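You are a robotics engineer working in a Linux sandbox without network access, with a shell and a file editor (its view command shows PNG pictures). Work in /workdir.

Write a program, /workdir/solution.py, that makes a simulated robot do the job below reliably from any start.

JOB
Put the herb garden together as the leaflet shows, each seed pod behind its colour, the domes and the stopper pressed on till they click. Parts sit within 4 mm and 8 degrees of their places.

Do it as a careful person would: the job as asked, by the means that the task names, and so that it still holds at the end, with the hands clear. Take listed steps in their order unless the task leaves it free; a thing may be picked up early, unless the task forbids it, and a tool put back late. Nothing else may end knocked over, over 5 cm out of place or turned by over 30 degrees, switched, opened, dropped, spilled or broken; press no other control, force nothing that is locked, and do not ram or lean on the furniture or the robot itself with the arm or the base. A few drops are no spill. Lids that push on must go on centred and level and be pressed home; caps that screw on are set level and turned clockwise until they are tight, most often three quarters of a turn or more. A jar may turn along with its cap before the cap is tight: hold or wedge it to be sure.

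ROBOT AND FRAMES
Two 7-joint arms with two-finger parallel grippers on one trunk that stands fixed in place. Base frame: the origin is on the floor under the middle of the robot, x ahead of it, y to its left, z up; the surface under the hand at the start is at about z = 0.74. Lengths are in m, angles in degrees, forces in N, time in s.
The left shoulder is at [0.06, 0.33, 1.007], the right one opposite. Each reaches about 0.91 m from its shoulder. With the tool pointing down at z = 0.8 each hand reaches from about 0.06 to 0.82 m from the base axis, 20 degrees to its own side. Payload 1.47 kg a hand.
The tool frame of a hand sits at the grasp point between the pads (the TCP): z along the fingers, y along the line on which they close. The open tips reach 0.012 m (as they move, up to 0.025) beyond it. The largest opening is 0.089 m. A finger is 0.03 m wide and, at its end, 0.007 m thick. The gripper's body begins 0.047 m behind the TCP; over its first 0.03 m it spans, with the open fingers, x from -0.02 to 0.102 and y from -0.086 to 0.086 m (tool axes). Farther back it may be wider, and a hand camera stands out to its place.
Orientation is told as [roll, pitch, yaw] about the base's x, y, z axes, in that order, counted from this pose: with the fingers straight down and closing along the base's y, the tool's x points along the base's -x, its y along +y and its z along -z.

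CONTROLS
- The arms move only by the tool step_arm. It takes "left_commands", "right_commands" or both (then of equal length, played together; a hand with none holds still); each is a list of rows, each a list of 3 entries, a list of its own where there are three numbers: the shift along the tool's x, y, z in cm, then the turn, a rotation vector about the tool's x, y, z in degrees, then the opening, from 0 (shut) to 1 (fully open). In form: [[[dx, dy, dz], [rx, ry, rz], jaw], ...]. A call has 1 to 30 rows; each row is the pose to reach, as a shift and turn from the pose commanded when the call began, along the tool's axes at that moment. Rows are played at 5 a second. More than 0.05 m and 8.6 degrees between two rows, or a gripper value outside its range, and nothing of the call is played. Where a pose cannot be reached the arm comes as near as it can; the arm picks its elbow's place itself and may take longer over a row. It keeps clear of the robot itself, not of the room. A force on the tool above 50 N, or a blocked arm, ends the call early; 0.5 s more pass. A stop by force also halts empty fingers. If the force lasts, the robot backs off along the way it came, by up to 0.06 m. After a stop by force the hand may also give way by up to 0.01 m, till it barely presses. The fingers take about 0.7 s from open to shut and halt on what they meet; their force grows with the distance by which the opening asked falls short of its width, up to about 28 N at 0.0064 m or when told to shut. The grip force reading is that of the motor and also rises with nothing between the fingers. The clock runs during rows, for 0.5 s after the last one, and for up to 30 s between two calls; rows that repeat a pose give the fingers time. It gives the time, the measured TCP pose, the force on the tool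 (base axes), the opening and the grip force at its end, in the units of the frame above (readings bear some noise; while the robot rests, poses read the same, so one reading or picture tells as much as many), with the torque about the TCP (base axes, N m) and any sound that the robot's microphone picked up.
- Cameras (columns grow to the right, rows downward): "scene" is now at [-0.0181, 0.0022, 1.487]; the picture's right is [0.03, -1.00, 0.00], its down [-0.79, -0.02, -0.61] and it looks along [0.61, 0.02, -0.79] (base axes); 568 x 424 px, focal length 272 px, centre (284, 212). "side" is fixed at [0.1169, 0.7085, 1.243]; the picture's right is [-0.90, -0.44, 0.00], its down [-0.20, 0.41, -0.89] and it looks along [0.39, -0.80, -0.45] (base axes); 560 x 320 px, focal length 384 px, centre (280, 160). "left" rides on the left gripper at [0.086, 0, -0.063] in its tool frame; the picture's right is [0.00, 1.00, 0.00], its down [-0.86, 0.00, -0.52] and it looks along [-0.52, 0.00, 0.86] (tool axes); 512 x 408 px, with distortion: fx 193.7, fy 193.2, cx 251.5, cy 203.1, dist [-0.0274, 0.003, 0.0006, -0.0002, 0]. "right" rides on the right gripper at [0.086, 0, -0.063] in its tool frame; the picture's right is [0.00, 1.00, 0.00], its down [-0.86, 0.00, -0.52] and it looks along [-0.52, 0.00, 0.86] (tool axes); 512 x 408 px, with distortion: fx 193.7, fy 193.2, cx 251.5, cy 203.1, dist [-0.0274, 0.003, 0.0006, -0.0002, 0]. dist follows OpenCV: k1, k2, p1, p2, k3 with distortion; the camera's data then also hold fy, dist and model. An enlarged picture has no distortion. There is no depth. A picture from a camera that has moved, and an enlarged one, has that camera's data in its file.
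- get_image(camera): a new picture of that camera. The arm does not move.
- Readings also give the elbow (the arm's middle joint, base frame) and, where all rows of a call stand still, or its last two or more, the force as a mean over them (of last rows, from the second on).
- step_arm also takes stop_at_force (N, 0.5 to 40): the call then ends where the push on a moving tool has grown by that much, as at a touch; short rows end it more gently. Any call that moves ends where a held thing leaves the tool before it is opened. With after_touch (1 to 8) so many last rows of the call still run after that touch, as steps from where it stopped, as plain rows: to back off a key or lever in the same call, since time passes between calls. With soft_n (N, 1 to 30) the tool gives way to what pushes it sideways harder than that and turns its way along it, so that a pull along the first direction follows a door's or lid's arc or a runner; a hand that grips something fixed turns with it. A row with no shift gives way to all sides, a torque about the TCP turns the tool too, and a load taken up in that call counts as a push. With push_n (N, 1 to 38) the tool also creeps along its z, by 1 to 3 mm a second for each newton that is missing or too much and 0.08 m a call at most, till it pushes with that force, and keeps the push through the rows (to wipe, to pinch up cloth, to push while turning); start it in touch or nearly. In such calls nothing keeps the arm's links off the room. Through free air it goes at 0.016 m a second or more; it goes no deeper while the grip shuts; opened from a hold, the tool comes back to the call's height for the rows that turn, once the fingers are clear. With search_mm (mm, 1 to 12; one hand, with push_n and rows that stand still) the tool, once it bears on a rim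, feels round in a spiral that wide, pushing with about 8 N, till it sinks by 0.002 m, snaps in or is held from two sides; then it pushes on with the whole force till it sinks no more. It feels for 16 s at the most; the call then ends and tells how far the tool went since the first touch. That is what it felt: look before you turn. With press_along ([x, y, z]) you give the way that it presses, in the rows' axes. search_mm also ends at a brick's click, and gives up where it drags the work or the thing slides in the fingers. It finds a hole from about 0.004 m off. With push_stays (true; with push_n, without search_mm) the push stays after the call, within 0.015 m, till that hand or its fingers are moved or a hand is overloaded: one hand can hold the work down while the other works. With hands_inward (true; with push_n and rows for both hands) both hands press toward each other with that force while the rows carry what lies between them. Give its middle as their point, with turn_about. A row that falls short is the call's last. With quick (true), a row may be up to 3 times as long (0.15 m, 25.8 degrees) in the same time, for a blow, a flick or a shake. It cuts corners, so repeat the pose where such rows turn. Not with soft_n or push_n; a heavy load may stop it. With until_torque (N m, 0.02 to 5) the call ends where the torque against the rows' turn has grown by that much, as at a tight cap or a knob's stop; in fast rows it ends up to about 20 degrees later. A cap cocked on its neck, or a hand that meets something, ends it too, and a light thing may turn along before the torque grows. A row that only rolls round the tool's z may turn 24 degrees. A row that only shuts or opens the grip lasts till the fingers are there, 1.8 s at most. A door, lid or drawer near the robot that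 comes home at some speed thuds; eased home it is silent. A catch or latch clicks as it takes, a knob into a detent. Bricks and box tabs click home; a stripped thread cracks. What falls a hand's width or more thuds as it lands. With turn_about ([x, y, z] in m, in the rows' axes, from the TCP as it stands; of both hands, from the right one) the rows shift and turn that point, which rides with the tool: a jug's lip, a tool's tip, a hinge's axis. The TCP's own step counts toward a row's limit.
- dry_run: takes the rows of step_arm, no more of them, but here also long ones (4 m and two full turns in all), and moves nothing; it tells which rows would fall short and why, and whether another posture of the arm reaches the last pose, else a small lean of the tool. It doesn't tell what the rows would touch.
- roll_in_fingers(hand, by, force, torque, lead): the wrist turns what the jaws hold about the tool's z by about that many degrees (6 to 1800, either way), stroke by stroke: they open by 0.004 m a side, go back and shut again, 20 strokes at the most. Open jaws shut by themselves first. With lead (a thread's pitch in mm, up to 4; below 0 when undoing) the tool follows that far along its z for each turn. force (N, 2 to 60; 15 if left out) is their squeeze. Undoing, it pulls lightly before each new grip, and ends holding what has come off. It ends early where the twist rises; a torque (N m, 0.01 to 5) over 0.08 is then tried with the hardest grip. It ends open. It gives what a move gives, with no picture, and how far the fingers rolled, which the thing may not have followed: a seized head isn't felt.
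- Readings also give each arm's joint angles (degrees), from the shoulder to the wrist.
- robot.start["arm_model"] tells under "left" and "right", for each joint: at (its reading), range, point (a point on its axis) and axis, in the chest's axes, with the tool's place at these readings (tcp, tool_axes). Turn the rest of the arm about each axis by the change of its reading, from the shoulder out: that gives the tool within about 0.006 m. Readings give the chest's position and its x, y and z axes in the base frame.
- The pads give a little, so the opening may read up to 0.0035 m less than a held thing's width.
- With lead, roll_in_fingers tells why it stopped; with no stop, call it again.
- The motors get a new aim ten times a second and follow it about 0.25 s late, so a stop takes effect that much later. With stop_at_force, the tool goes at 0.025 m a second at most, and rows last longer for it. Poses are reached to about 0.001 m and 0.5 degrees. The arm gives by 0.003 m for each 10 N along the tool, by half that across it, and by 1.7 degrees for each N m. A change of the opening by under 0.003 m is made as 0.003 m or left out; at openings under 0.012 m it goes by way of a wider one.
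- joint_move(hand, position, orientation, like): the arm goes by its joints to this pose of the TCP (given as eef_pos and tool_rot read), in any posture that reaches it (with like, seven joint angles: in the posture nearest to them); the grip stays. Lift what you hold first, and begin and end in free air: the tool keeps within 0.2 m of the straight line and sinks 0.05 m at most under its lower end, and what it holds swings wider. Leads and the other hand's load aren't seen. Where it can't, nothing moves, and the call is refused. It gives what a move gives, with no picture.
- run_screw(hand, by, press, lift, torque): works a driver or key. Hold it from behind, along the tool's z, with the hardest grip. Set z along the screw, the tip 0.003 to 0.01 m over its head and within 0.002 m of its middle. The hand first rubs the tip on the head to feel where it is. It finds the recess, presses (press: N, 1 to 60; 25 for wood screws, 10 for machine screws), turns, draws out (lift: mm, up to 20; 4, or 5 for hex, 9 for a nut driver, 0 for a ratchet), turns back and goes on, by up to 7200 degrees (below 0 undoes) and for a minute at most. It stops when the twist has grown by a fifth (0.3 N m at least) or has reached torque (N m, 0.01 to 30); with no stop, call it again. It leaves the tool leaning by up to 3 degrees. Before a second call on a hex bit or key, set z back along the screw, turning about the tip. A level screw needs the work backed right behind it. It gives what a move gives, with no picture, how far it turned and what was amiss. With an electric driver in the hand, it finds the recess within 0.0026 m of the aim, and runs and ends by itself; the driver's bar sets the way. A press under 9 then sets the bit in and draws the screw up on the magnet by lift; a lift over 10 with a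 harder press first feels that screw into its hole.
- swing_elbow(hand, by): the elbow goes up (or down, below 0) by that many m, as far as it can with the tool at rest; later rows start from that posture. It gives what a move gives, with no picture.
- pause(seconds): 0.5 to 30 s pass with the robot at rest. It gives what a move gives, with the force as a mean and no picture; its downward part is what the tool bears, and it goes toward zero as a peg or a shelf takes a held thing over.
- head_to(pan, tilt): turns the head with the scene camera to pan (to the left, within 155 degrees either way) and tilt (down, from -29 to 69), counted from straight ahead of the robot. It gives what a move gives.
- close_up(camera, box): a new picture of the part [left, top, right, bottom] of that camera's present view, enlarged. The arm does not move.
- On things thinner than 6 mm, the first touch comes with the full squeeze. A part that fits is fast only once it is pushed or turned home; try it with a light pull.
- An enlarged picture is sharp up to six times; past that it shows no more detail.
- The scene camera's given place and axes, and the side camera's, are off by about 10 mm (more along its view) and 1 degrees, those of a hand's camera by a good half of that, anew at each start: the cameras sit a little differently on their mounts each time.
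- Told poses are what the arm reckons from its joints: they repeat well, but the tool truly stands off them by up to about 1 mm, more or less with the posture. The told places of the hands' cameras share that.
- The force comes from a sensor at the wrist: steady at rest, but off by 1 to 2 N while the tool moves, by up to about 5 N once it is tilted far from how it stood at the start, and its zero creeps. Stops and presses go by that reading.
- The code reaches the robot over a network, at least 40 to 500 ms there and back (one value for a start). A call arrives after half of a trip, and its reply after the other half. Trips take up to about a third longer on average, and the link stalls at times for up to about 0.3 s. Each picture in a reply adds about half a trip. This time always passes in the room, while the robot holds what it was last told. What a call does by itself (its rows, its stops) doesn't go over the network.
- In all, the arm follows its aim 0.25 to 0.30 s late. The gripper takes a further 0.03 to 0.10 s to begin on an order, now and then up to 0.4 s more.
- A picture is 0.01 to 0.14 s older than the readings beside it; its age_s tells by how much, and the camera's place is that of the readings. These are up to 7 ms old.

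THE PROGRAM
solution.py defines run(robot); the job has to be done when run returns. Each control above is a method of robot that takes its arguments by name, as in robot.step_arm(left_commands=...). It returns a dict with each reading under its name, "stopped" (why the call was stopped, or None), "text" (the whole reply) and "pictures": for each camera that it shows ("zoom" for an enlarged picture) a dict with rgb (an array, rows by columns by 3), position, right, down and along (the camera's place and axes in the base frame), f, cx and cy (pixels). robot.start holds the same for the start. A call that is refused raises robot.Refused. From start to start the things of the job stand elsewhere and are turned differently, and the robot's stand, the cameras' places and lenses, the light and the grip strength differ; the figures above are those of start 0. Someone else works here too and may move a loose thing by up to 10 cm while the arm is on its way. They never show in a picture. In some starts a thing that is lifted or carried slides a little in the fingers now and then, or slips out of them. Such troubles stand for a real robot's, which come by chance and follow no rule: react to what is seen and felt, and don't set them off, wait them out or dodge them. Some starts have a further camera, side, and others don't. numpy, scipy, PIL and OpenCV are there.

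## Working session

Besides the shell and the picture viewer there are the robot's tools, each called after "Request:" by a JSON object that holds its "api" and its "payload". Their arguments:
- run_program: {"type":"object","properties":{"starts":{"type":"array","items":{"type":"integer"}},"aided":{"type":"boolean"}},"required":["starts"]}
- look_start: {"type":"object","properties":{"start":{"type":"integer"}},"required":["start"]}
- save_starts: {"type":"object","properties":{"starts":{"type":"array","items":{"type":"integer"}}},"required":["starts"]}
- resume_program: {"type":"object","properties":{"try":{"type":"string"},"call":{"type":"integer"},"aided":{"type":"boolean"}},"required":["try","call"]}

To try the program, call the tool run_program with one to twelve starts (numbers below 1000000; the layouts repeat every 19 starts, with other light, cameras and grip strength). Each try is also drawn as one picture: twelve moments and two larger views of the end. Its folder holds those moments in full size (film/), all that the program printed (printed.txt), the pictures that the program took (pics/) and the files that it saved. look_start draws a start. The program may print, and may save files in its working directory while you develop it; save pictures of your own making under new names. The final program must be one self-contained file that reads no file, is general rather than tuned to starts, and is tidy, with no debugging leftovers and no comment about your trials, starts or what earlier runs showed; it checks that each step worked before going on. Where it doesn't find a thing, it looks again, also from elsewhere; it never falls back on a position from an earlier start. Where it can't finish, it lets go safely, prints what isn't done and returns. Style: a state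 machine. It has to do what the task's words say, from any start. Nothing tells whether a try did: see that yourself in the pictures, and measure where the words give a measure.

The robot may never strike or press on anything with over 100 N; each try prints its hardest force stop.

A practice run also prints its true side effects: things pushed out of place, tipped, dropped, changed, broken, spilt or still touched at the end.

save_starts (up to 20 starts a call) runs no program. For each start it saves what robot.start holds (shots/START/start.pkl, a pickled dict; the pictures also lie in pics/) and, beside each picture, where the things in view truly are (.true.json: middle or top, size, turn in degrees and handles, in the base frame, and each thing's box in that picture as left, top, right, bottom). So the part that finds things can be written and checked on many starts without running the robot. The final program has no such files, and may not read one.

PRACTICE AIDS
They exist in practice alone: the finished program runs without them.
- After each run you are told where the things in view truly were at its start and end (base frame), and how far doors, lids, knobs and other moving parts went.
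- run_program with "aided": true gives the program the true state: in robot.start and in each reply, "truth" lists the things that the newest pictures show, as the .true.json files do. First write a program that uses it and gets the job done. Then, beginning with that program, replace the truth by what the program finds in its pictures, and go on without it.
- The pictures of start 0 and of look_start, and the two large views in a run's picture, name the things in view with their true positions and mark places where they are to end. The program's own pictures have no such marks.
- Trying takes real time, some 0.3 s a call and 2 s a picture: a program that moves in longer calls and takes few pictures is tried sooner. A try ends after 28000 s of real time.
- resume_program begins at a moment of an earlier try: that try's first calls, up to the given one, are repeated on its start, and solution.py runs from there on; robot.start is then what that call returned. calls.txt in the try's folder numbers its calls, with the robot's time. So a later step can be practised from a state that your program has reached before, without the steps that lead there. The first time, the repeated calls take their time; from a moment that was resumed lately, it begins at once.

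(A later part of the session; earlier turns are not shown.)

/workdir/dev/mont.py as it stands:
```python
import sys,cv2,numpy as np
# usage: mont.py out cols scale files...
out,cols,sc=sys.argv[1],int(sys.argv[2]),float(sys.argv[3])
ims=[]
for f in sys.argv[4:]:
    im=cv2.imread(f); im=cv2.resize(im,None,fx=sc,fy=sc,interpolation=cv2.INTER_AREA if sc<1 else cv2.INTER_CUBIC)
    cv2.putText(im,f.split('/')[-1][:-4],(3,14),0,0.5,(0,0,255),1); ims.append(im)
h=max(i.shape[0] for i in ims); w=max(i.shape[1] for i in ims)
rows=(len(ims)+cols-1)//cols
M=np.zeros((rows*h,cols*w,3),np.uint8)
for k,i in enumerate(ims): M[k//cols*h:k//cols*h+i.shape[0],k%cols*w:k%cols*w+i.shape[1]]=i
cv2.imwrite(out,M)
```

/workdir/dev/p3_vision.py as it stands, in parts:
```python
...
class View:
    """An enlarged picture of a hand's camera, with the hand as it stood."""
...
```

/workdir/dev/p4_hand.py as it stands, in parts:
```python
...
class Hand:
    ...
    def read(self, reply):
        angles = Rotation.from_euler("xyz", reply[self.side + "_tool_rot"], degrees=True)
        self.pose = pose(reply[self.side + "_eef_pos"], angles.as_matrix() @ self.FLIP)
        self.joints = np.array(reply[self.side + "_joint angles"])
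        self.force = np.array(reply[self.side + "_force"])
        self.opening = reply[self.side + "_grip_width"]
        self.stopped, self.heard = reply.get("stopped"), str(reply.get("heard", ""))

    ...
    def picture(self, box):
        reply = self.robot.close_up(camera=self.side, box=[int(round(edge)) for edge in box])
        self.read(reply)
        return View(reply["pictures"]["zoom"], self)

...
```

Request:
{"api": "run_program", "payload": {"starts": [0,1,2,3,4,5,6,7,8,9,10,11], "aided": true}}

```text
start 0: the program crashed; ended at 13 s after 7 calls; force stops 0; side effects: none; picture: runs/015_start0/film.png
truly, at the start (base frame, m): herb garden tank middle [0.582, -0.07, 0.775], turned -90.0 degrees; filter cartridge middle [0.623, 0.33, 0.77], turned -87.0 degrees; grow deck middle [0.519, 0.191, 0.76], turned 3.0 degrees; net basket middle [0.396, 0.317, 0.766], turned -87.0 degrees; basil seed pod middle [0.388, -0.4, 0.772], turned -91.0 degrees; net basket middle [0.472, 0.321, 0.766], turned -87.0 degrees; chive seed pod middle [0.389, -0.275, 0.772], turned -91.0 degrees; net basket middle [0.548, 0.326, 0.766], turned -87.0 degrees; thyme seed pod middle [0.388, -0.337, 0.772], turned -91.0 degrees; lamp post middle [0.509, -0.484, 0.752], turned -91.0 degrees; grow lamp middle [0.54, -0.393, 0.761], turned 179.0 degrees; sprouting dome middle [0.633, -0.275, 0.761], turned -91.0 degrees; sprouting dome middle [0.556, -0.274, 0.761], turned -91.0 degrees; sprouting dome middle [0.466, -0.273, 0.761], turned -91.0 degrees; filler stopper middle [0.457, -0.429, 0.755], turned -91.0 degrees; brown parts tray middle [0.51, -0.372, 0.747], turned -91.0 degrees
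truly, at the end (base frame, m): herb garden tank middle [0.582, -0.07, 0.775], turned -90.0 degrees; filter cartridge middle [0.623, 0.33, 0.77], turned -87.0 degrees; grow deck middle [0.519, 0.191, 0.76], turned 3.0 degrees; net basket middle [0.396, 0.317, 0.766], turned -87.0 degrees; basil seed pod middle [0.388, -0.4, 0.772], turned -91.0 degrees; net basket middle [0.472, 0.321, 0.766], turned -87.0 degrees; chive seed pod middle [0.389, -0.275, 0.772], turned -91.0 degrees; net basket middle [0.548, 0.326, 0.766], turned -87.0 degrees; thyme seed pod middle [0.388, -0.337, 0.772], turned -91.0 degrees; lamp post middle [0.509, -0.484, 0.752], turned -91.0 degrees; grow lamp middle [0.54, -0.393, 0.761], turned 179.0 degrees; sprouting dome middle [0.633, -0.275, 0.761], turned -91.0 degrees; sprouting dome middle [0.556, -0.274, 0.761], turned -91.0 degrees; sprouting dome middle [0.466, -0.273, 0.761], turned -91.0 degrees; filler stopper middle [0.457, -0.429, 0.755], turned -91.0 degrees; brown parts tray middle [0.516, 0.246, 0.747], turned -87.0 degrees
Traceback (most recent call last):
  File "solution.py", line 570, in run
    for k,b in enumerate([[0,0,290,232],[222,0,512,232],[0,0,512,408]]): h.picture(b); keep(h,f'ov_{s}{k}')
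                                                                         ~~~~~~~~~^^^
  File "solution.py", line 539, in picture
    self.read(reply)
    ~~~~~~~~~^^^^^^^
  File "solution.py", line 511, in read
    angles = Rotation.from_euler("xyz", reply[self.side + "_tool_rot"], degrees=True)
                                        ~~~~~^^^^^^^^^^^^^^^^^^^^^^^^^
KeyError: 'left_tool_rot'

start 1: the program crashed; ended at 11 s after 6 calls; force stops 0; side effects: none; picture: runs/015_start1/film.png
truly, at the start (base frame, m): herb garden tank middle [0.504, 0.152, 0.775], turned 22.0 degrees; filter cartridge middle [0.649, 0.527, 0.77], turned -88.0 degrees; grow deck middle [0.541, 0.39, 0.76], turned 2.0 degrees; net basket middle [0.422, 0.519, 0.766], turned -88.0 degrees; basil seed pod middle [0.411, -0.224, 0.772], turned -85.0 degrees; net basket middle [0.498, 0.522, 0.766], turned -88.0 degrees; chive seed pod middle [0.4, -0.099, 0.772], turned -85.0 degrees; net basket middle [0.574, 0.524, 0.766], turned -88.0 degrees; thyme seed pod middle [0.406, -0.161, 0.772], turned -85.0 degrees; lamp post middle [0.54, -0.294, 0.752], turned -85.0 degrees; grow lamp middle [0.562, -0.201, 0.761], turned -175.0 degrees; sprouting dome middle [0.643, -0.074, 0.761], turned -85.0 degrees; sprouting dome middle [0.566, -0.081, 0.761], turned -85.0 degrees; sprouting dome middle [0.476, -0.089, 0.761], turned -85.0 degrees; filler stopper middle [0.483, -0.245, 0.755], turned -85.0 degrees; brown parts tray middle [0.53, -0.183, 0.747], turned -85.0 degrees
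truly, at the end (base frame, m): herb garden tank middle [0.504, 0.152, 0.775], turned 22.0 degrees; filter cartridge middle [0.649, 0.527, 0.77], turned -88.0 degrees; grow deck middle [0.541, 0.39, 0.76], turned 2.0 degrees; net basket middle [0.422, 0.519, 0.766], turned -88.0 degrees; basil seed pod middle [0.411, -0.224, 0.772], turned -85.0 degrees; net basket middle [0.498, 0.522, 0.766], turned -88.0 degrees; chive seed pod middle [0.4, -0.099, 0.772], turned -85.0 degrees; net basket middle [0.574, 0.524, 0.766], turned -88.0 degrees; thyme seed pod middle [0.406, -0.161, 0.772], turned -85.0 degrees; lamp post middle [0.54, -0.294, 0.752], turned -85.0 degrees; grow lamp middle [0.562, -0.201, 0.761], turned -175.0 degrees; sprouting dome middle [0.643, -0.074, 0.761], turned -85.0 degrees; sprouting dome middle [0.566, -0.081, 0.761], turned -85.0 degrees; sprouting dome middle [0.476, -0.089, 0.761], turned -85.0 degrees; filler stopper middle [0.483, -0.245, 0.755], turned -85.0 degrees; brown parts tray middle [0.53, -0.183, 0.747], turned -85.0 degrees
Traceback (most recent call last):
  File "solution.py", line 570, in run
    for k,b in enumerate([[0,0,290,232],[222,0,512,232],[0,0,512,408]]): h.picture(b); keep(h,f'ov_{s}{k}')
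                                                                         ~~~~~~~~~^^^
  File "solution.py", line 539, in picture
    self.read(reply)
    ~~~~~~~~~^^^^^^^
  File "solution.py", line 511, in read
    angles = Rotation.from_euler("xyz", reply[self.side + "_tool_rot"], degrees=True)
                                        ~~~~~^^^^^^^^^^^^^^^^^^^^^^^^^
KeyError: 'left_tool_rot'

start 2: the program crashed; ended at 12 s after 6 calls; force stops 0; side effects: none; picture: runs/015_start2/film.png
truly, at the start (base frame, m): herb garden tank middle [0.529, 0.104, 0.775], turned 166.0 degrees; filter cartridge middle [0.633, 0.459, 0.77], turned -94.0 degrees; grow deck middle [0.512, 0.334, 0.76], turned -4.0 degrees; net basket middle [0.406, 0.475, 0.766], turned -94.0 degrees; basil seed pod middle [0.409, -0.255, 0.772], turned -90.0 degrees; net basket middle [0.482, 0.469, 0.766], turned -94.0 degrees; chive seed pod middle [0.41, -0.13, 0.772], turned -90.0 degrees; net basket middle [0.558, 0.464, 0.766], turned -94.0 degrees; thyme seed pod middle [0.41, -0.192, 0.772], turned -90.0 degrees; lamp post middle [0.531, -0.337, 0.752], turned -90.0 degrees; grow lamp middle [0.561, -0.246, 0.761], turned 180.0 degrees; sprouting dome middle [0.654, -0.127, 0.761], turned -90.0 degrees; sprouting dome middle [0.577, -0.127, 0.761], turned -90.0 degrees; sprouting dome middle [0.499, -0.138, 0.761], turned -22.0 degrees; filler stopper middle [0.479, -0.283, 0.755], turned -90.0 degrees; brown parts tray middle [0.531, -0.225, 0.747], turned -90.0 degrees
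truly, at the end (base frame, m): herb garden tank middle [0.529, 0.104, 0.775], turned 166.0 degrees; filter cartridge middle [0.633, 0.459, 0.77], turned -94.0 degrees; grow deck middle [0.512, 0.334, 0.76], turned -4.0 degrees; net basket middle [0.406, 0.475, 0.766], turned -94.0 degrees; basil seed pod middle [0.409, -0.255, 0.772], turned -90.0 degrees; net basket middle [0.482, 0.469, 0.766], turned -94.0 degrees; chive seed pod middle [0.41, -0.13, 0.772], turned -90.0 degrees; net basket middle [0.558, 0.464, 0.766], turned -94.0 degrees; thyme seed pod middle [0.41, -0.192, 0.772], turned -90.0 degrees; lamp post middle [0.531, -0.337, 0.752], turned -90.0 degrees; grow lamp middle [0.561, -0.246, 0.761], turned 180.0 degrees; sprouting dome middle [0.654, -0.127, 0.761], turned -90.0 degrees; sprouting dome middle [0.577, -0.127, 0.761], turned -90.0 degrees; sprouting dome middle [0.499, -0.138, 0.761], turned -22.0 degrees; filler stopper middle [0.479, -0.283, 0.755], turned -90.0 degrees; brown parts tray middle [0.531, -0.225, 0.747], turned -90.0 degrees
Traceback (most recent call last):
  File "solution.py", line 570, in run
    for k,b in enumerate([[0,0,290,232],[222,0,512,232],[0,0,512,408]]): h.picture(b); keep(h,f'ov_{s}{k}')
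                                                                         ~~~~~~~~~^^^
  File "solution.py", line 539, in picture
    self.read(reply)
    ~~~~~~~~~^^^^^^^
  File "solution.py", line 511, in read
    angles = Rotation.from_euler("xyz", reply[self.side + "_tool_rot"], degrees=True)
                                        ~~~~~^^^^^^^^^^^^^^^^^^^^^^^^^
KeyError: 'left_tool_rot'

start 3: the program crashed; ended at 13 s after 6 calls; force stops 0; side effects: none; picture: runs/015_start3/film.png
truly, at the start (base frame, m): herb garden tank middle [0.513, 0.099, 0.775], turned 178.0 degrees; filter cartridge middle [0.653, 0.459, 0.77], turned -92.0 degrees; grow deck middle [0.536, 0.331, 0.76], turned -2.0 degrees; net basket middle [0.426, 0.468, 0.766], turned -92.0 degrees; basil seed pod middle [0.418, -0.25, 0.772], turned -82.0 degrees; net basket middle [0.502, 0.465, 0.766], turned -92.0 degrees; chive seed pod middle [0.4, -0.126, 0.772], turned -82.0 degrees; net basket middle [0.578, 0.462, 0.766], turned -92.0 degrees; thyme seed pod middle [0.409, -0.188, 0.772], turned -82.0 degrees; lamp post middle [0.551, -0.313, 0.752], turned -82.0 degrees; grow lamp middle [0.567, -0.219, 0.761], turned -172.0 degrees; sprouting dome middle [0.641, -0.088, 0.761], turned -82.0 degrees; sprouting dome middle [0.565, -0.099, 0.761], turned -82.0 degrees; sprouting dome middle [0.461, -0.107, 0.761], turned -167.0 degrees; filler stopper middle [0.491, -0.268, 0.755], turned -82.0 degrees; brown parts tray middle [0.535, -0.203, 0.747], turned -82.0 degrees
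truly, at the end (base frame, m): herb garden tank middle [0.513, 0.099, 0.775], turned 178.0 degrees; filter cartridge middle [0.653, 0.459, 0.77], turned -92.0 degrees; grow deck middle [0.536, 0.331, 0.76], turned -2.0 degrees; net basket middle [0.426, 0.468, 0.766], turned -92.0 degrees; basil seed pod middle [0.418, -0.25, 0.772], turned -82.0 degrees; net basket middle [0.502, 0.465, 0.766], turned -92.0 degrees; chive seed pod middle [0.4, -0.126, 0.772], turned -82.0 degrees; net basket middle [0.578, 0.462, 0.766], turned -92.0 degrees; thyme seed pod middle [0.409, -0.188, 0.772], turned -82.0 degrees; lamp post middle [0.551, -0.313, 0.752], turned -82.0 degrees; grow lamp middle [0.567, -0.219, 0.761], turned -172.0 degrees; sprouting dome middle [0.641, -0.088, 0.761], turned -82.0 degrees; sprouting dome middle [0.565, -0.099, 0.761], turned -82.0 degrees; sprouting dome middle [0.461, -0.107, 0.761], turned -167.0 degrees; filler stopper middle [0.491, -0.268, 0.755], turned -82.0 degrees; brown parts tray middle [0.535, -0.203, 0.747], turned -82.0 degrees
Traceback (most recent call last):
  File "solution.py", line 570, in run
    for k,b in enumerate([[0,0,290,232],[222,0,512,232],[0,0,512,408]]): h.picture(b); keep(h,f'ov_{s}{k}')
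                                                                         ~~~~~~~~~^^^
  File "solution.py", line 539, in picture
    self.read(reply)
    ~~~~~~~~~^^^^^^^
  File "solution.py", line 511, in read
    angles = Rotation.from_euler("xyz", reply[self.side + "_tool_rot"], degrees=True)
                                        ~~~~~^^^^^^^^^^^^^^^^^^^^^^^^^
KeyError: 'left_tool_rot'

start 4: the program crashed; ended at 11 s after 6 calls; force stops 0; side effects: none; picture: runs/015_start4/film.png
truly, at the start (base frame, m): herb garden tank middle [0.55, 0.078, 0.775], turned -3.0 degrees; filter cartridge middle [0.667, 0.444, 0.77], turned -89.0 degrees; grow deck middle [0.558, 0.308, 0.76], turned 1.0 degrees; net basket middle [0.44, 0.439, 0.766], turned -89.0 degrees; basil seed pod middle [0.434, -0.293, 0.772], turned -90.0 degrees; net basket middle [0.516, 0.441, 0.766], turned -89.0 degrees; chive seed pod middle [0.433, -0.168, 0.772], turned -90.0 degrees; net basket middle [0.592, 0.442, 0.766], turned -89.0 degrees; thyme seed pod middle [0.433, -0.23, 0.772], turned -90.0 degrees; lamp post middle [0.556, -0.374, 0.752], turned -90.0 degrees; grow lamp middle [0.586, -0.282, 0.761], turned -180.0 degrees; sprouting dome middle [0.677, -0.163, 0.761], turned -90.0 degrees; sprouting dome middle [0.6, -0.163, 0.761], turned -90.0 degrees; sprouting dome middle [0.521, -0.153, 0.761], turned 39.0 degrees; filler stopper middle [0.504, -0.32, 0.755], turned -90.0 degrees; brown parts tray middle [0.556, -0.262, 0.747], turned -90.0 degrees
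truly, at the end (base frame, m): herb garden tank middle [0.55, 0.078, 0.775], turned -3.0 degrees; filter cartridge middle [0.667, 0.444, 0.77], turned -89.0 degrees; grow deck middle [0.558, 0.308, 0.76], turned 1.0 degrees; net basket middle [0.44, 0.439, 0.766], turned -89.0 degrees; basil seed pod middle [0.434, -0.293, 0.772], turned -90.0 degrees; net basket middle [0.516, 0.441, 0.766], turned -89.0 degrees; chive seed pod middle [0.433, -0.168, 0.772], turned -90.0 degrees; net basket middle [0.592, 0.442, 0.766], turned -89.0 degrees; thyme seed pod middle [0.433, -0.23, 0.772], turned -90.0 degrees; lamp post middle [0.556, -0.374, 0.752], turned -90.0 degrees; grow lamp middle [0.586, -0.282, 0.761], turned -180.0 degrees; sprouting dome middle [0.677, -0.163, 0.761], turned -90.0 degrees; sprouting dome middle [0.6, -0.163, 0.761], turned -90.0 degrees; sprouting dome middle [0.521, -0.153, 0.761], turned 39.0 degrees; filler stopper middle [0.504, -0.32, 0.755], turned -90.0 degrees; brown parts tray middle [0.556, -0.262, 0.747], turned -90.0 degrees
Traceback (most recent call last):
  File "solution.py", line 570, in run
    for k,b in enumerate([[0,0,290,232],[222,0,512,232],[0,0,512,408]]): h.picture(b); keep(h,f'ov_{s}{k}')
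                                                                         ~~~~~~~~~^^^
  File "solution.py", line 539, in picture
    self.read(reply)
    ~~~~~~~~~^^^^^^^
  File "solution.py", line 511, in read
    angles = Rotation.from_euler("xyz", reply[self.side + "_tool_rot"], degrees=True)
                                        ~~~~~^^^^^^^^^^^^^^^^^^^^^^^^^
KeyError: 'left_tool_rot'

start 5: the program crashed; ended at 10 s after 6 calls; force stops 0; side effects: none; picture: runs/015_start5/film.png
truly, at the start (base frame, m): herb garden tank middle [0.534, 0.027, 0.775], turned -38.0 degrees; filter cartridge middle [0.636, 0.426, 0.77], turned -89.0 degrees; grow deck middle [0.526, 0.291, 0.76], turned 1.0 degrees; net basket middle [0.409, 0.423, 0.766], turned -89.0 degrees; basil seed pod middle [0.41, -0.305, 0.772], turned -90.0 degrees; net basket middle [0.485, 0.424, 0.766], turned -89.0 degrees; chive seed pod middle [0.41, -0.18, 0.772], turned -90.0 degrees; net basket middle [0.561, 0.425, 0.766], turned -89.0 degrees; thyme seed pod middle [0.41, -0.242, 0.772], turned -90.0 degrees; lamp post middle [0.532, -0.387, 0.752], turned -90.0 degrees; grow lamp middle [0.562, -0.296, 0.761], turned -180.0 degrees; sprouting dome middle [0.654, -0.177, 0.761], turned -90.0 degrees; sprouting dome middle [0.58, -0.168, 0.761], turned -54.0 degrees; sprouting dome middle [0.487, -0.177, 0.761], turned -90.0 degrees; filler stopper middle [0.48, -0.333, 0.755], turned -90.0 degrees; brown parts tray middle [0.532, -0.275, 0.747], turned -90.0 degrees
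truly, at the end (base frame, m): herb garden tank middle [0.534, 0.027, 0.775], turned -38.0 degrees; filter cartridge middle [0.636, 0.426, 0.77], turned -89.0 degrees; grow deck middle [0.526, 0.291, 0.76], turned 1.0 degrees; net basket middle [0.409, 0.423, 0.766], turned -89.0 degrees; basil seed pod middle [0.41, -0.305, 0.772], turned -90.0 degrees; net basket middle [0.485, 0.424, 0.766], turned -89.0 degrees; chive seed pod middle [0.41, -0.18, 0.772], turned -90.0 degrees; net basket middle [0.561, 0.425, 0.766], turned -89.0 degrees; thyme seed pod middle [0.41, -0.242, 0.772], turned -90.0 degrees; lamp post middle [0.532, -0.387, 0.752], turned -90.0 degrees; grow lamp middle [0.562, -0.296, 0.761], turned -180.0 degrees; sprouting dome middle [0.654, -0.177, 0.761], turned -90.0 degrees; sprouting dome middle [0.58, -0.168, 0.761], turned -54.0 degrees; sprouting dome middle [0.487, -0.177, 0.761], turned -90.0 degrees; filler stopper middle [0.48, -0.333, 0.755], turned -90.0 degrees; brown parts tray middle [0.525, 0.346, 0.747], turned -89.0 degrees
Traceback (most recent call last):
  File "solution.py", line 570, in run
    for k,b in enumerate([[0,0,290,232],[222,0,512,232],[0,0,512,408]]): h.picture(b); keep(h,f'ov_{s}{k}')
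                                                                         ~~~~~~~~~^^^
  File "solution.py", line 539, in picture
    self.read(reply)
    ~~~~~~~~~^^^^^^^
  File "solution.py", line 511, in read
    angles = Rotation.from_euler("xyz", reply[self.side + "_tool_rot"], degrees=True)
                                        ~~~~~^^^^^^^^^^^^^^^^^^^^^^^^^
KeyError: 'left_tool_rot'

start 6: the program crashed; ended at 11 s after 6 calls; force stops 0; side effects: none; picture: runs/015_start6/film.png
truly, at the start (base frame, m): herb garden tank middle [0.546, -0.108, 0.775], turned -12.0 degrees; filter cartridge middle [0.634, 0.275, 0.77], turned -90.0 degrees; grow deck middle [0.521, 0.143, 0.76], turned 0.0 degrees; net basket middle [0.407, 0.276, 0.766], turned -90.0 degrees; basil seed pod middle [0.387, -0.413, 0.772], turned -88.0 degrees; net basket middle [0.483, 0.276, 0.766], turned -90.0 degrees; chive seed pod middle [0.383, -0.288, 0.772], turned -88.0 degrees; net basket middle [0.559, 0.276, 0.766], turned -90.0 degrees; thyme seed pod middle [0.385, -0.35, 0.772], turned -88.0 degrees; lamp post middle [0.511, -0.491, 0.752], turned -88.0 degrees; grow lamp middle [0.539, -0.399, 0.761], turned -178.0 degrees; sprouting dome middle [0.627, -0.278, 0.761], turned -88.0 degrees; sprouting dome middle [0.55, -0.28, 0.761], turned -88.0 degrees; sprouting dome middle [0.46, -0.283, 0.761], turned -88.0 degrees; filler stopper middle [0.458, -0.439, 0.755], turned -88.0 degrees; brown parts tray middle [0.508, -0.38, 0.747], turned -88.0 degrees
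truly, at the end (base frame, m): herb garden tank middle [0.546, -0.108, 0.775], turned -12.0 degrees; filter cartridge middle [0.634, 0.275, 0.77], turned -90.0 degrees; grow deck middle [0.521, 0.143, 0.76], turned 0.0 degrees; net basket middle [0.407, 0.276, 0.766], turned -90.0 degrees; basil seed pod middle [0.387, -0.413, 0.772], turned -88.0 degrees; net basket middle [0.483, 0.276, 0.766], turned -90.0 degrees; chive seed pod middle [0.383, -0.288, 0.772], turned -88.0 degrees; net basket middle [0.559, 0.276, 0.766], turned -90.0 degrees; thyme seed pod middle [0.385, -0.35, 0.772], turned -88.0 degrees; lamp post middle [0.511, -0.491, 0.752], turned -88.0 degrees; grow lamp middle [0.539, -0.399, 0.761], turned -178.0 degrees; sprouting dome middle [0.627, -0.278, 0.761], turned -88.0 degrees; sprouting dome middle [0.55, -0.28, 0.761], turned -88.0 degrees; sprouting dome middle [0.46, -0.283, 0.761], turned -88.0 degrees; filler stopper middle [0.458, -0.439, 0.755], turned -88.0 degrees; brown parts tray middle [0.522, 0.198, 0.747], turned -90.0 degrees
Traceback (most recent call last):
  File "solution.py", line 570, in run
    for k,b in enumerate([[0,0,290,232],[222,0,512,232],[0,0,512,408]]): h.picture(b); keep(h,f'ov_{s}{k}')
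                                                                         ~~~~~~~~~^^^
  File "solution.py", line 539, in picture
    self.read(reply)
    ~~~~~~~~~^^^^^^^
  File "solution.py", line 511, in read
    angles = Rotation.from_euler("xyz", reply[self.side + "_tool_rot"], degrees=True)
                                        ~~~~~^^^^^^^^^^^^^^^^^^^^^^^^^
KeyError: 'left_tool_rot'

start 7: the program crashed; ended at 12 s after 6 calls; force stops 0; side effects: none; picture: runs/015_start7/film.png
truly, at the start (base frame, m): herb garden tank middle [0.593, 0.018, 0.775], turned 178.0 degrees; filter cartridge middle [0.686, 0.397, 0.77], turned -96.0 degrees; grow deck middle [0.562, 0.276, 0.76], turned -6.0 degrees; net basket middle [0.461, 0.42, 0.766], turned -96.0 degrees; basil seed pod middle [0.441, -0.308, 0.772], turned -90.0 degrees; net basket middle [0.536, 0.412, 0.766], turned -96.0 degrees; chive seed pod middle [0.441, -0.183, 0.772], turned -90.0 degrees; net basket middle [0.612, 0.404, 0.766], turned -96.0 degrees; thyme seed pod middle [0.441, -0.245, 0.772], turned -90.0 degrees; lamp post middle [0.564, -0.389, 0.752], turned -90.0 degrees; grow lamp middle [0.593, -0.298, 0.761], turned -180.0 degrees; sprouting dome middle [0.685, -0.178, 0.761], turned -90.0 degrees; sprouting dome middle [0.608, -0.179, 0.761], turned -90.0 degrees; sprouting dome middle [0.518, -0.179, 0.761], turned -90.0 degrees; filler stopper middle [0.512, -0.335, 0.755], turned -90.0 degrees; brown parts tray middle [0.563, -0.277, 0.747], turned -90.0 degrees
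truly, at the end (base frame, m): herb garden tank middle [0.593, 0.018, 0.775], turned 178.0 degrees; filter cartridge middle [0.686, 0.397, 0.77], turned -96.0 degrees; grow deck middle [0.562, 0.276, 0.76], turned -6.0 degrees; net basket middle [0.461, 0.42, 0.766], turned -96.0 degrees; basil seed pod middle [0.441, -0.308, 0.772], turned -90.0 degrees; net basket middle [0.536, 0.412, 0.766], turned -96.0 degrees; chive seed pod middle [0.441, -0.183, 0.772], turned -90.0 degrees; net basket middle [0.612, 0.404, 0.766], turned -96.0 degrees; thyme seed pod middle [0.441, -0.245, 0.772], turned -90.0 degrees; lamp post middle [0.564, -0.389, 0.752], turned -90.0 degrees; grow lamp middle [0.593, -0.298, 0.761], turned -180.0 degrees; sprouting dome middle [0.685, -0.178, 0.761], turned -90.0 degrees; sprouting dome middle [0.608, -0.179, 0.761], turned -90.0 degrees; sprouting dome middle [0.518, -0.179, 0.761], turned -90.0 degrees; filler stopper middle [0.512, -0.335, 0.755], turned -90.0 degrees; brown parts tray middle [0.567, 0.331, 0.747], turned -96.0 degrees
Traceback (most recent call last):
  File "solution.py", line 570, in run
    for k,b in enumerate([[0,0,290,232],[222,0,512,232],[0,0,512,408]]): h.picture(b); keep(h,f'ov_{s}{k}')
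                                                                         ~~~~~~~~~^^^
  File "solution.py", line 539, in picture
    self.read(reply)
    ~~~~~~~~~^^^^^^^
  File "solution.py", line 511, in read
    angles = Rotation.from_euler("xyz", reply[self.side + "_tool_rot"], degrees=True)
                                        ~~~~~^^^^^^^^^^^^^^^^^^^^^^^^^
KeyError: 'left_tool_rot'

start 8: the program crashed; ended at 10 s after 5 calls; force stops 0; side effects: none; picture: runs/015_start8/film.png
truly, at the start (base frame, m): herb garden tank middle [0.559, -0.004, 0.775], turned 173.0 degrees; filter cartridge middle [0.643, 0.341, 0.77], turned -88.0 degrees; grow deck middle [0.536, 0.204, 0.76], turned 2.0 degrees; net basket middle [0.416, 0.333, 0.766], turned -88.0 degrees; basil seed pod middle [0.412, -0.446, 0.772], turned -82.0 degrees; net basket middle [0.492, 0.335, 0.766], turned -88.0 degrees; chive seed pod middle [0.395, -0.322, 0.772], turned -82.0 degrees; net basket middle [0.568, 0.338, 0.766], turned -88.0 degrees; thyme seed pod middle [0.404, -0.383, 0.772], turned -82.0 degrees; lamp post middle [0.544, -0.51, 0.752], turned -82.0 degrees; grow lamp middle [0.562, -0.416, 0.761], turned -172.0 degrees; sprouting dome middle [0.643, -0.277, 0.761], turned 104.0 degrees; sprouting dome middle [0.56, -0.296, 0.761], turned -82.0 degrees; sprouting dome middle [0.471, -0.308, 0.761], turned -82.0 degrees; filler stopper middle [0.485, -0.464, 0.755], turned -82.0 degrees; brown parts tray middle [0.529, -0.399, 0.747], turned -82.0 degrees
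truly, at the end (base frame, m): herb garden tank middle [0.559, -0.004, 0.775], turned 173.0 degrees; filter cartridge middle [0.643, 0.341, 0.77], turned -88.0 degrees; grow deck middle [0.536, 0.204, 0.76], turned 2.0 degrees; net basket middle [0.416, 0.333, 0.766], turned -88.0 degrees; basil seed pod middle [0.412, -0.446, 0.772], turned -82.0 degrees; net basket middle [0.492, 0.335, 0.766], turned -88.0 degrees; chive seed pod middle [0.395, -0.322, 0.772], turned -82.0 degrees; net basket middle [0.568, 0.338, 0.766], turned -88.0 degrees; thyme seed pod middle [0.404, -0.383, 0.772], turned -82.0 degrees; lamp post middle [0.544, -0.51, 0.752], turned -82.0 degrees; grow lamp middle [0.562, -0.416, 0.761], turned -172.0 degrees; sprouting dome middle [0.643, -0.277, 0.761], turned 104.0 degrees; sprouting dome middle [0.56, -0.296, 0.761], turned -82.0 degrees; sprouting dome middle [0.471, -0.308, 0.761], turned -82.0 degrees; filler stopper middle [0.485, -0.464, 0.755], turned -82.0 degrees; brown parts tray middle [0.534, 0.259, 0.747], turned -88.0 degrees
Traceback (most recent call last):
  File "solution.py", line 570, in run
    for k,b in enumerate([[0,0,290,232],[222,0,512,232],[0,0,512,408]]): h.picture(b); keep(h,f'ov_{s}{k}')
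                                                                         ~~~~~~~~~^^^
  File "solution.py", line 539, in picture
    self.read(reply)
    ~~~~~~~~~^^^^^^^
  File "solution.py", line 511, in read
    angles = Rotation.from_euler("xyz", reply[self.side + "_tool_rot"], degrees=True)
                                        ~~~~~^^^^^^^^^^^^^^^^^^^^^^^^^
KeyError: 'left_tool_rot'

start 9: the program crashed; ended at 13 s after 7 calls; force stops 0; side effects: none; picture: runs/015_start9/film.png
truly, at the start (base frame, m): herb garden tank middle [0.549, 0.069, 0.775], turned -16.0 degrees; filter cartridge middle [0.702, 0.443, 0.77], turned -90.0 degrees; grow deck middle [0.589, 0.311, 0.76], turned 0.0 degrees; net basket middle [0.475, 0.445, 0.766], turned -90.0 degrees; basil seed pod middle [0.467, -0.292, 0.772], turned -89.0 degrees; net basket middle [0.551, 0.444, 0.766], turned -90.0 degrees; chive seed pod middle [0.464, -0.167, 0.772], turned -89.0 degrees; net basket middle [0.627, 0.444, 0.766], turned -90.0 degrees; thyme seed pod middle [0.465, -0.229, 0.772], turned -89.0 degrees; lamp post middle [0.59, -0.372, 0.752], turned -89.0 degrees; grow lamp middle [0.618, -0.28, 0.761], turned -179.0 degrees; sprouting dome middle [0.708, -0.16, 0.761], turned -89.0 degrees; sprouting dome middle [0.631, -0.161, 0.761], turned -89.0 degrees; sprouting dome middle [0.558, -0.163, 0.761], turned -72.0 degrees; filler stopper middle [0.537, -0.319, 0.755], turned -89.0 degrees; brown parts tray middle [0.588, -0.26, 0.747], turned -89.0 degrees
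truly, at the end (base frame, m): herb garden tank middle [0.549, 0.069, 0.775], turned -16.0 degrees; filter cartridge middle [0.702, 0.443, 0.77], turned -90.0 degrees; grow deck middle [0.589, 0.311, 0.76], turned 0.0 degrees; net basket middle [0.475, 0.445, 0.766], turned -90.0 degrees; basil seed pod middle [0.467, -0.292, 0.772], turned -89.0 degrees; net basket middle [0.551, 0.444, 0.766], turned -90.0 degrees; chive seed pod middle [0.464, -0.167, 0.772], turned -89.0 degrees; net basket middle [0.627, 0.444, 0.766], turned -90.0 degrees; thyme seed pod middle [0.465, -0.229, 0.772], turned -89.0 degrees; lamp post middle [0.59, -0.372, 0.752], turned -89.0 degrees; grow lamp middle [0.618, -0.28, 0.761], turned -179.0 degrees; sprouting dome middle [0.708, -0.16, 0.761], turned -89.0 degrees; sprouting dome middle [0.631, -0.161, 0.761], turned -89.0 degrees; sprouting dome middle [0.558, -0.163, 0.761], turned -72.0 degrees; filler stopper middle [0.537, -0.319, 0.755], turned -89.0 degrees; brown parts tray middle [0.588, -0.26, 0.747], turned -89.0 degrees
Traceback (most recent call last):
  File "solution.py", line 570, in run
    for k,b in enumerate([[0,0,290,232],[222,0,512,232],[0,0,512,408]]): h.picture(b); keep(h,f'ov_{s}{k}')
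                                                                         ~~~~~~~~~^^^
  File "solution.py", line 539, in picture
    self.read(reply)
    ~~~~~~~~~^^^^^^^
  File "solution.py", line 511, in read
    angles = Rotation.from_euler("xyz", reply[self.side + "_tool_rot"], degrees=True)
                                        ~~~~~^^^^^^^^^^^^^^^^^^^^^^^^^
KeyError: 'left_tool_rot'

start 10: the program crashed; ended at 12 s after 6 calls; force stops 0; side effects: none; picture: runs/015_start10/film.png
truly, at the start (base frame, m): herb garden tank middle [0.524, -0.078, 0.775], turned 10.0 degrees; filter cartridge middle [0.642, 0.296, 0.77], turned -93.0 degrees; grow deck middle [0.523, 0.168, 0.76], turned -3.0 degrees; net basket middle [0.415, 0.307, 0.766], turned -93.0 degrees; basil seed pod middle [0.398, -0.417, 0.772], turned -89.0 degrees; net basket middle [0.491, 0.303, 0.766], turned -93.0 degrees; chive seed pod middle [0.395, -0.292, 0.772], turned -89.0 degrees; net basket middle [0.567, 0.299, 0.766], turned -93.0 degrees; thyme seed pod middle [0.397, -0.354, 0.772], turned -89.0 degrees; lamp post middle [0.522, -0.496, 0.752], turned -89.0 degrees; grow lamp middle [0.55, -0.404, 0.761], turned -179.0 degrees; sprouting dome middle [0.655, -0.301, 0.761], turned -3.0 degrees; sprouting dome middle [0.562, -0.285, 0.761], turned -89.0 degrees; sprouting dome middle [0.472, -0.287, 0.761], turned -89.0 degrees; filler stopper middle [0.469, -0.444, 0.755], turned -89.0 degrees; brown parts tray middle [0.519, -0.384, 0.747], turned -89.0 degrees
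truly, at the end (base frame, m): herb garden tank middle [0.524, -0.078, 0.775], turned 10.0 degrees; filter cartridge middle [0.642, 0.296, 0.77], turned -93.0 degrees; grow deck middle [0.523, 0.168, 0.76], turned -3.0 degrees; net basket middle [0.415, 0.307, 0.766], turned -93.0 degrees; basil seed pod middle [0.398, -0.417, 0.772], turned -89.0 degrees; net basket middle [0.491, 0.303, 0.766], turned -93.0 degrees; chive seed pod middle [0.395, -0.292, 0.772], turned -89.0 degrees; net basket middle [0.567, 0.299, 0.766], turned -93.0 degrees; thyme seed pod middle [0.397, -0.354, 0.772], turned -89.0 degrees; lamp post middle [0.522, -0.496, 0.752], turned -89.0 degrees; grow lamp middle [0.55, -0.404, 0.761], turned -179.0 degrees; sprouting dome middle [0.655, -0.301, 0.761], turned -3.0 degrees; sprouting dome middle [0.562, -0.285, 0.761], turned -89.0 degrees; sprouting dome middle [0.472, -0.287, 0.761], turned -89.0 degrees; filler stopper middle [0.469, -0.444, 0.755], turned -89.0 degrees; brown parts tray middle [0.526, 0.223, 0.747], turned -93.0 degrees
Traceback (most recent call last):
  File "solution.py", line 570, in run
    for k,b in enumerate([[0,0,290,232],[222,0,512,232],[0,0,512,408]]): h.picture(b); keep(h,f'ov_{s}{k}')
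                                                                         ~~~~~~~~~^^^
  File "solution.py", line 539, in picture
    self.read(reply)
    ~~~~~~~~~^^^^^^^
  File "solution.py", line 511, in read
    angles = Rotation.from_euler("xyz", reply[self.side + "_tool_rot"], degrees=True)
                                        ~~~~~^^^^^^^^^^^^^^^^^^^^^^^^^
KeyError: 'left_tool_rot'

start 11: the program crashed; ended at 11 s after 6 calls; force stops 0; side effects: none; picture: runs/015_start11/film.png
truly, at the start (base frame, m): herb garden tank middle [0.508, 0.042, 0.775], turned 142.0 degrees; filter cartridge middle [0.619, 0.428, 0.77], turned -88.0 degrees; grow deck middle [0.511, 0.292, 0.76], turned 2.0 degrees; net basket middle [0.392, 0.421, 0.766], turned -88.0 degrees; basil seed pod middle [0.406, -0.306, 0.772], turned -90.0 degrees; net basket middle [0.468, 0.424, 0.766], turned -88.0 degrees; chive seed pod middle [0.405, -0.181, 0.772], turned -90.0 degrees; net basket middle [0.544, 0.426, 0.766], turned -88.0 degrees; thyme seed pod middle [0.406, -0.243, 0.772], turned -90.0 degrees; lamp post middle [0.528, -0.387, 0.752], turned -90.0 degrees; grow lamp middle [0.558, -0.296, 0.761], turned -180.0 degrees; sprouting dome middle [0.649, -0.177, 0.761], turned -90.0 degrees; sprouting dome middle [0.572, -0.177, 0.761], turned -90.0 degrees; sprouting dome middle [0.463, -0.181, 0.761], turned -24.0 degrees; filler stopper middle [0.476, -0.334, 0.755], turned -90.0 degrees; brown parts tray middle [0.51, 0.347, 0.747], turned -88.0 degrees
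truly, at the end (base frame, m): herb garden tank middle [0.508, 0.042, 0.775], turned 142.0 degrees; filter cartridge middle [0.619, 0.428, 0.77], turned -88.0 degrees; grow deck middle [0.511, 0.292, 0.76], turned 2.0 degrees; net basket middle [0.392, 0.421, 0.766], turned -88.0 degrees; basil seed pod middle [0.406, -0.306, 0.772], turned -90.0 degrees; net basket middle [0.468, 0.424, 0.766], turned -88.0 degrees; chive seed pod middle [0.405, -0.181, 0.772], turned -90.0 degrees; net basket middle [0.544, 0.426, 0.766], turned -88.0 degrees; thyme seed pod middle [0.406, -0.243, 0.772], turned -90.0 degrees; lamp post middle [0.528, -0.387, 0.752], turned -90.0 degrees; grow lamp middle [0.558, -0.296, 0.761], turned -180.0 degrees; sprouting dome middle [0.649, -0.177, 0.761], turned -90.0 degrees; sprouting dome middle [0.572, -0.177, 0.761], turned -90.0 degrees; sprouting dome middle [0.463, -0.181, 0.761], turned -24.0 degrees; filler stopper middle [0.476, -0.334, 0.755], turned -90.0 degrees; brown parts tray middle [0.51, 0.347, 0.747], turned -88.0 degrees
Traceback (most recent call last):
  File "solution.py", line 570, in run
    for k,b in enumerate([[0,0,290,232],[222,0,512,232],[0,0,512,408]]): h.picture(b); keep(h,f'ov_{s}{k}')
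                                                                         ~~~~~~~~~^^^
  File "solution.py", line 539, in picture
    self.read(reply)
    ~~~~~~~~~^^^^^^^
  File "solution.py", line 511, in read
    angles = Rotation.from_euler("xyz", reply[self.side + "_tool_rot"], degrees=True)
                                        ~~~~~^^^^^^^^^^^^^^^^^^^^^^^^^
KeyError: 'left_tool_rot'
```

```bash
cd /workdir/dev; python - <<'EOF'
s=open('p4_hand.py').read()
s=s.replace("""        self.read(reply)
        return View(""","""        return View(""")
open('p4_hand.py','w').write(s)
EOF
cat p1_geom.py kin.py p2_shape.py p2b_parts.py p3_vision.py p4_hand.py g1.py > ../solution.py
```

```text
(no output)
```

Request:
{"api": "run_program", "payload": {"starts": [14], "aided": true}}

```text
start 14: the program ran to its end; ended at 58 s after 36 calls; force stops 0; side effects: none; picture: runs/016_start14/film.png
truly, at the start (base frame, m): herb garden tank middle [0.665, 0.029, 0.775], turned -162.0 degrees; filter cartridge middle [0.735, 0.431, 0.77], turned -87.0 degrees; grow deck middle [0.63, 0.292, 0.76], turned 3.0 degrees; net basket middle [0.508, 0.418, 0.766], turned -87.0 degrees; basil seed pod middle [0.491, -0.283, 0.772], turned -94.0 degrees; net basket middle [0.584, 0.423, 0.766], turned -87.0 degrees; chive seed pod middle [0.499, -0.158, 0.772], turned -94.0 degrees; net basket middle [0.66, 0.427, 0.766], turned -87.0 degrees; thyme seed pod middle [0.495, -0.22, 0.772], turned -94.0 degrees; lamp post middle [0.607, -0.373, 0.752], turned -94.0 degrees; grow lamp middle [0.643, -0.284, 0.761], turned 176.0 degrees; sprouting dome middle [0.743, -0.172, 0.761], turned -94.0 degrees; sprouting dome middle [0.666, -0.166, 0.761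], turned -94.0 degrees; sprouting dome middle [0.576, -0.16, 0.761], turned -94.0 degrees; filler stopper middle [0.559, -0.315, 0.755], turned -94.0 degrees; brown parts tray middle [0.627, 0.347, 0.747], turned -87.0 degrees
truly, at the end (base frame, m): herb garden tank middle [0.665, 0.029, 0.775], turned -162.0 degrees; filter cartridge middle [0.735, 0.431, 0.77], turned -87.0 degrees; grow deck middle [0.63, 0.292, 0.76], turned 3.0 degrees; net basket middle [0.508, 0.418, 0.766], turned -87.0 degrees; basil seed pod middle [0.491, -0.283, 0.772], turned -94.0 degrees; net basket middle [0.584, 0.423, 0.766], turned -87.0 degrees; chive seed pod middle [0.499, -0.158, 0.772], turned -94.0 degrees; net basket middle [0.66, 0.427, 0.766], turned -87.0 degrees; thyme seed pod middle [0.495, -0.22, 0.772], turned -94.0 degrees; lamp post middle [0.607, -0.373, 0.752], turned -94.0 degrees; grow lamp middle [0.643, -0.284, 0.761], turned 176.0 degrees; sprouting dome middle [0.743, -0.172, 0.761], turned -94.0 degrees; sprouting dome middle [0.666, -0.166, 0.761], turned -94.0 degrees; sprouting dome middle [0.576, -0.16, 0.761], turned -94.0 degrees; filler stopper middle [0.559, -0.315, 0.755], turned -94.0 degrees; brown parts tray middle [0.627, 0.347, 0.747], turned -87.0 degrees
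```

```bash
cd /workdir; P=runs/016_start14/pics; python dev/mont.py pics/m.png 4 0.85 $(ls $P/*zoom.png)
```

```text
(no output)
```

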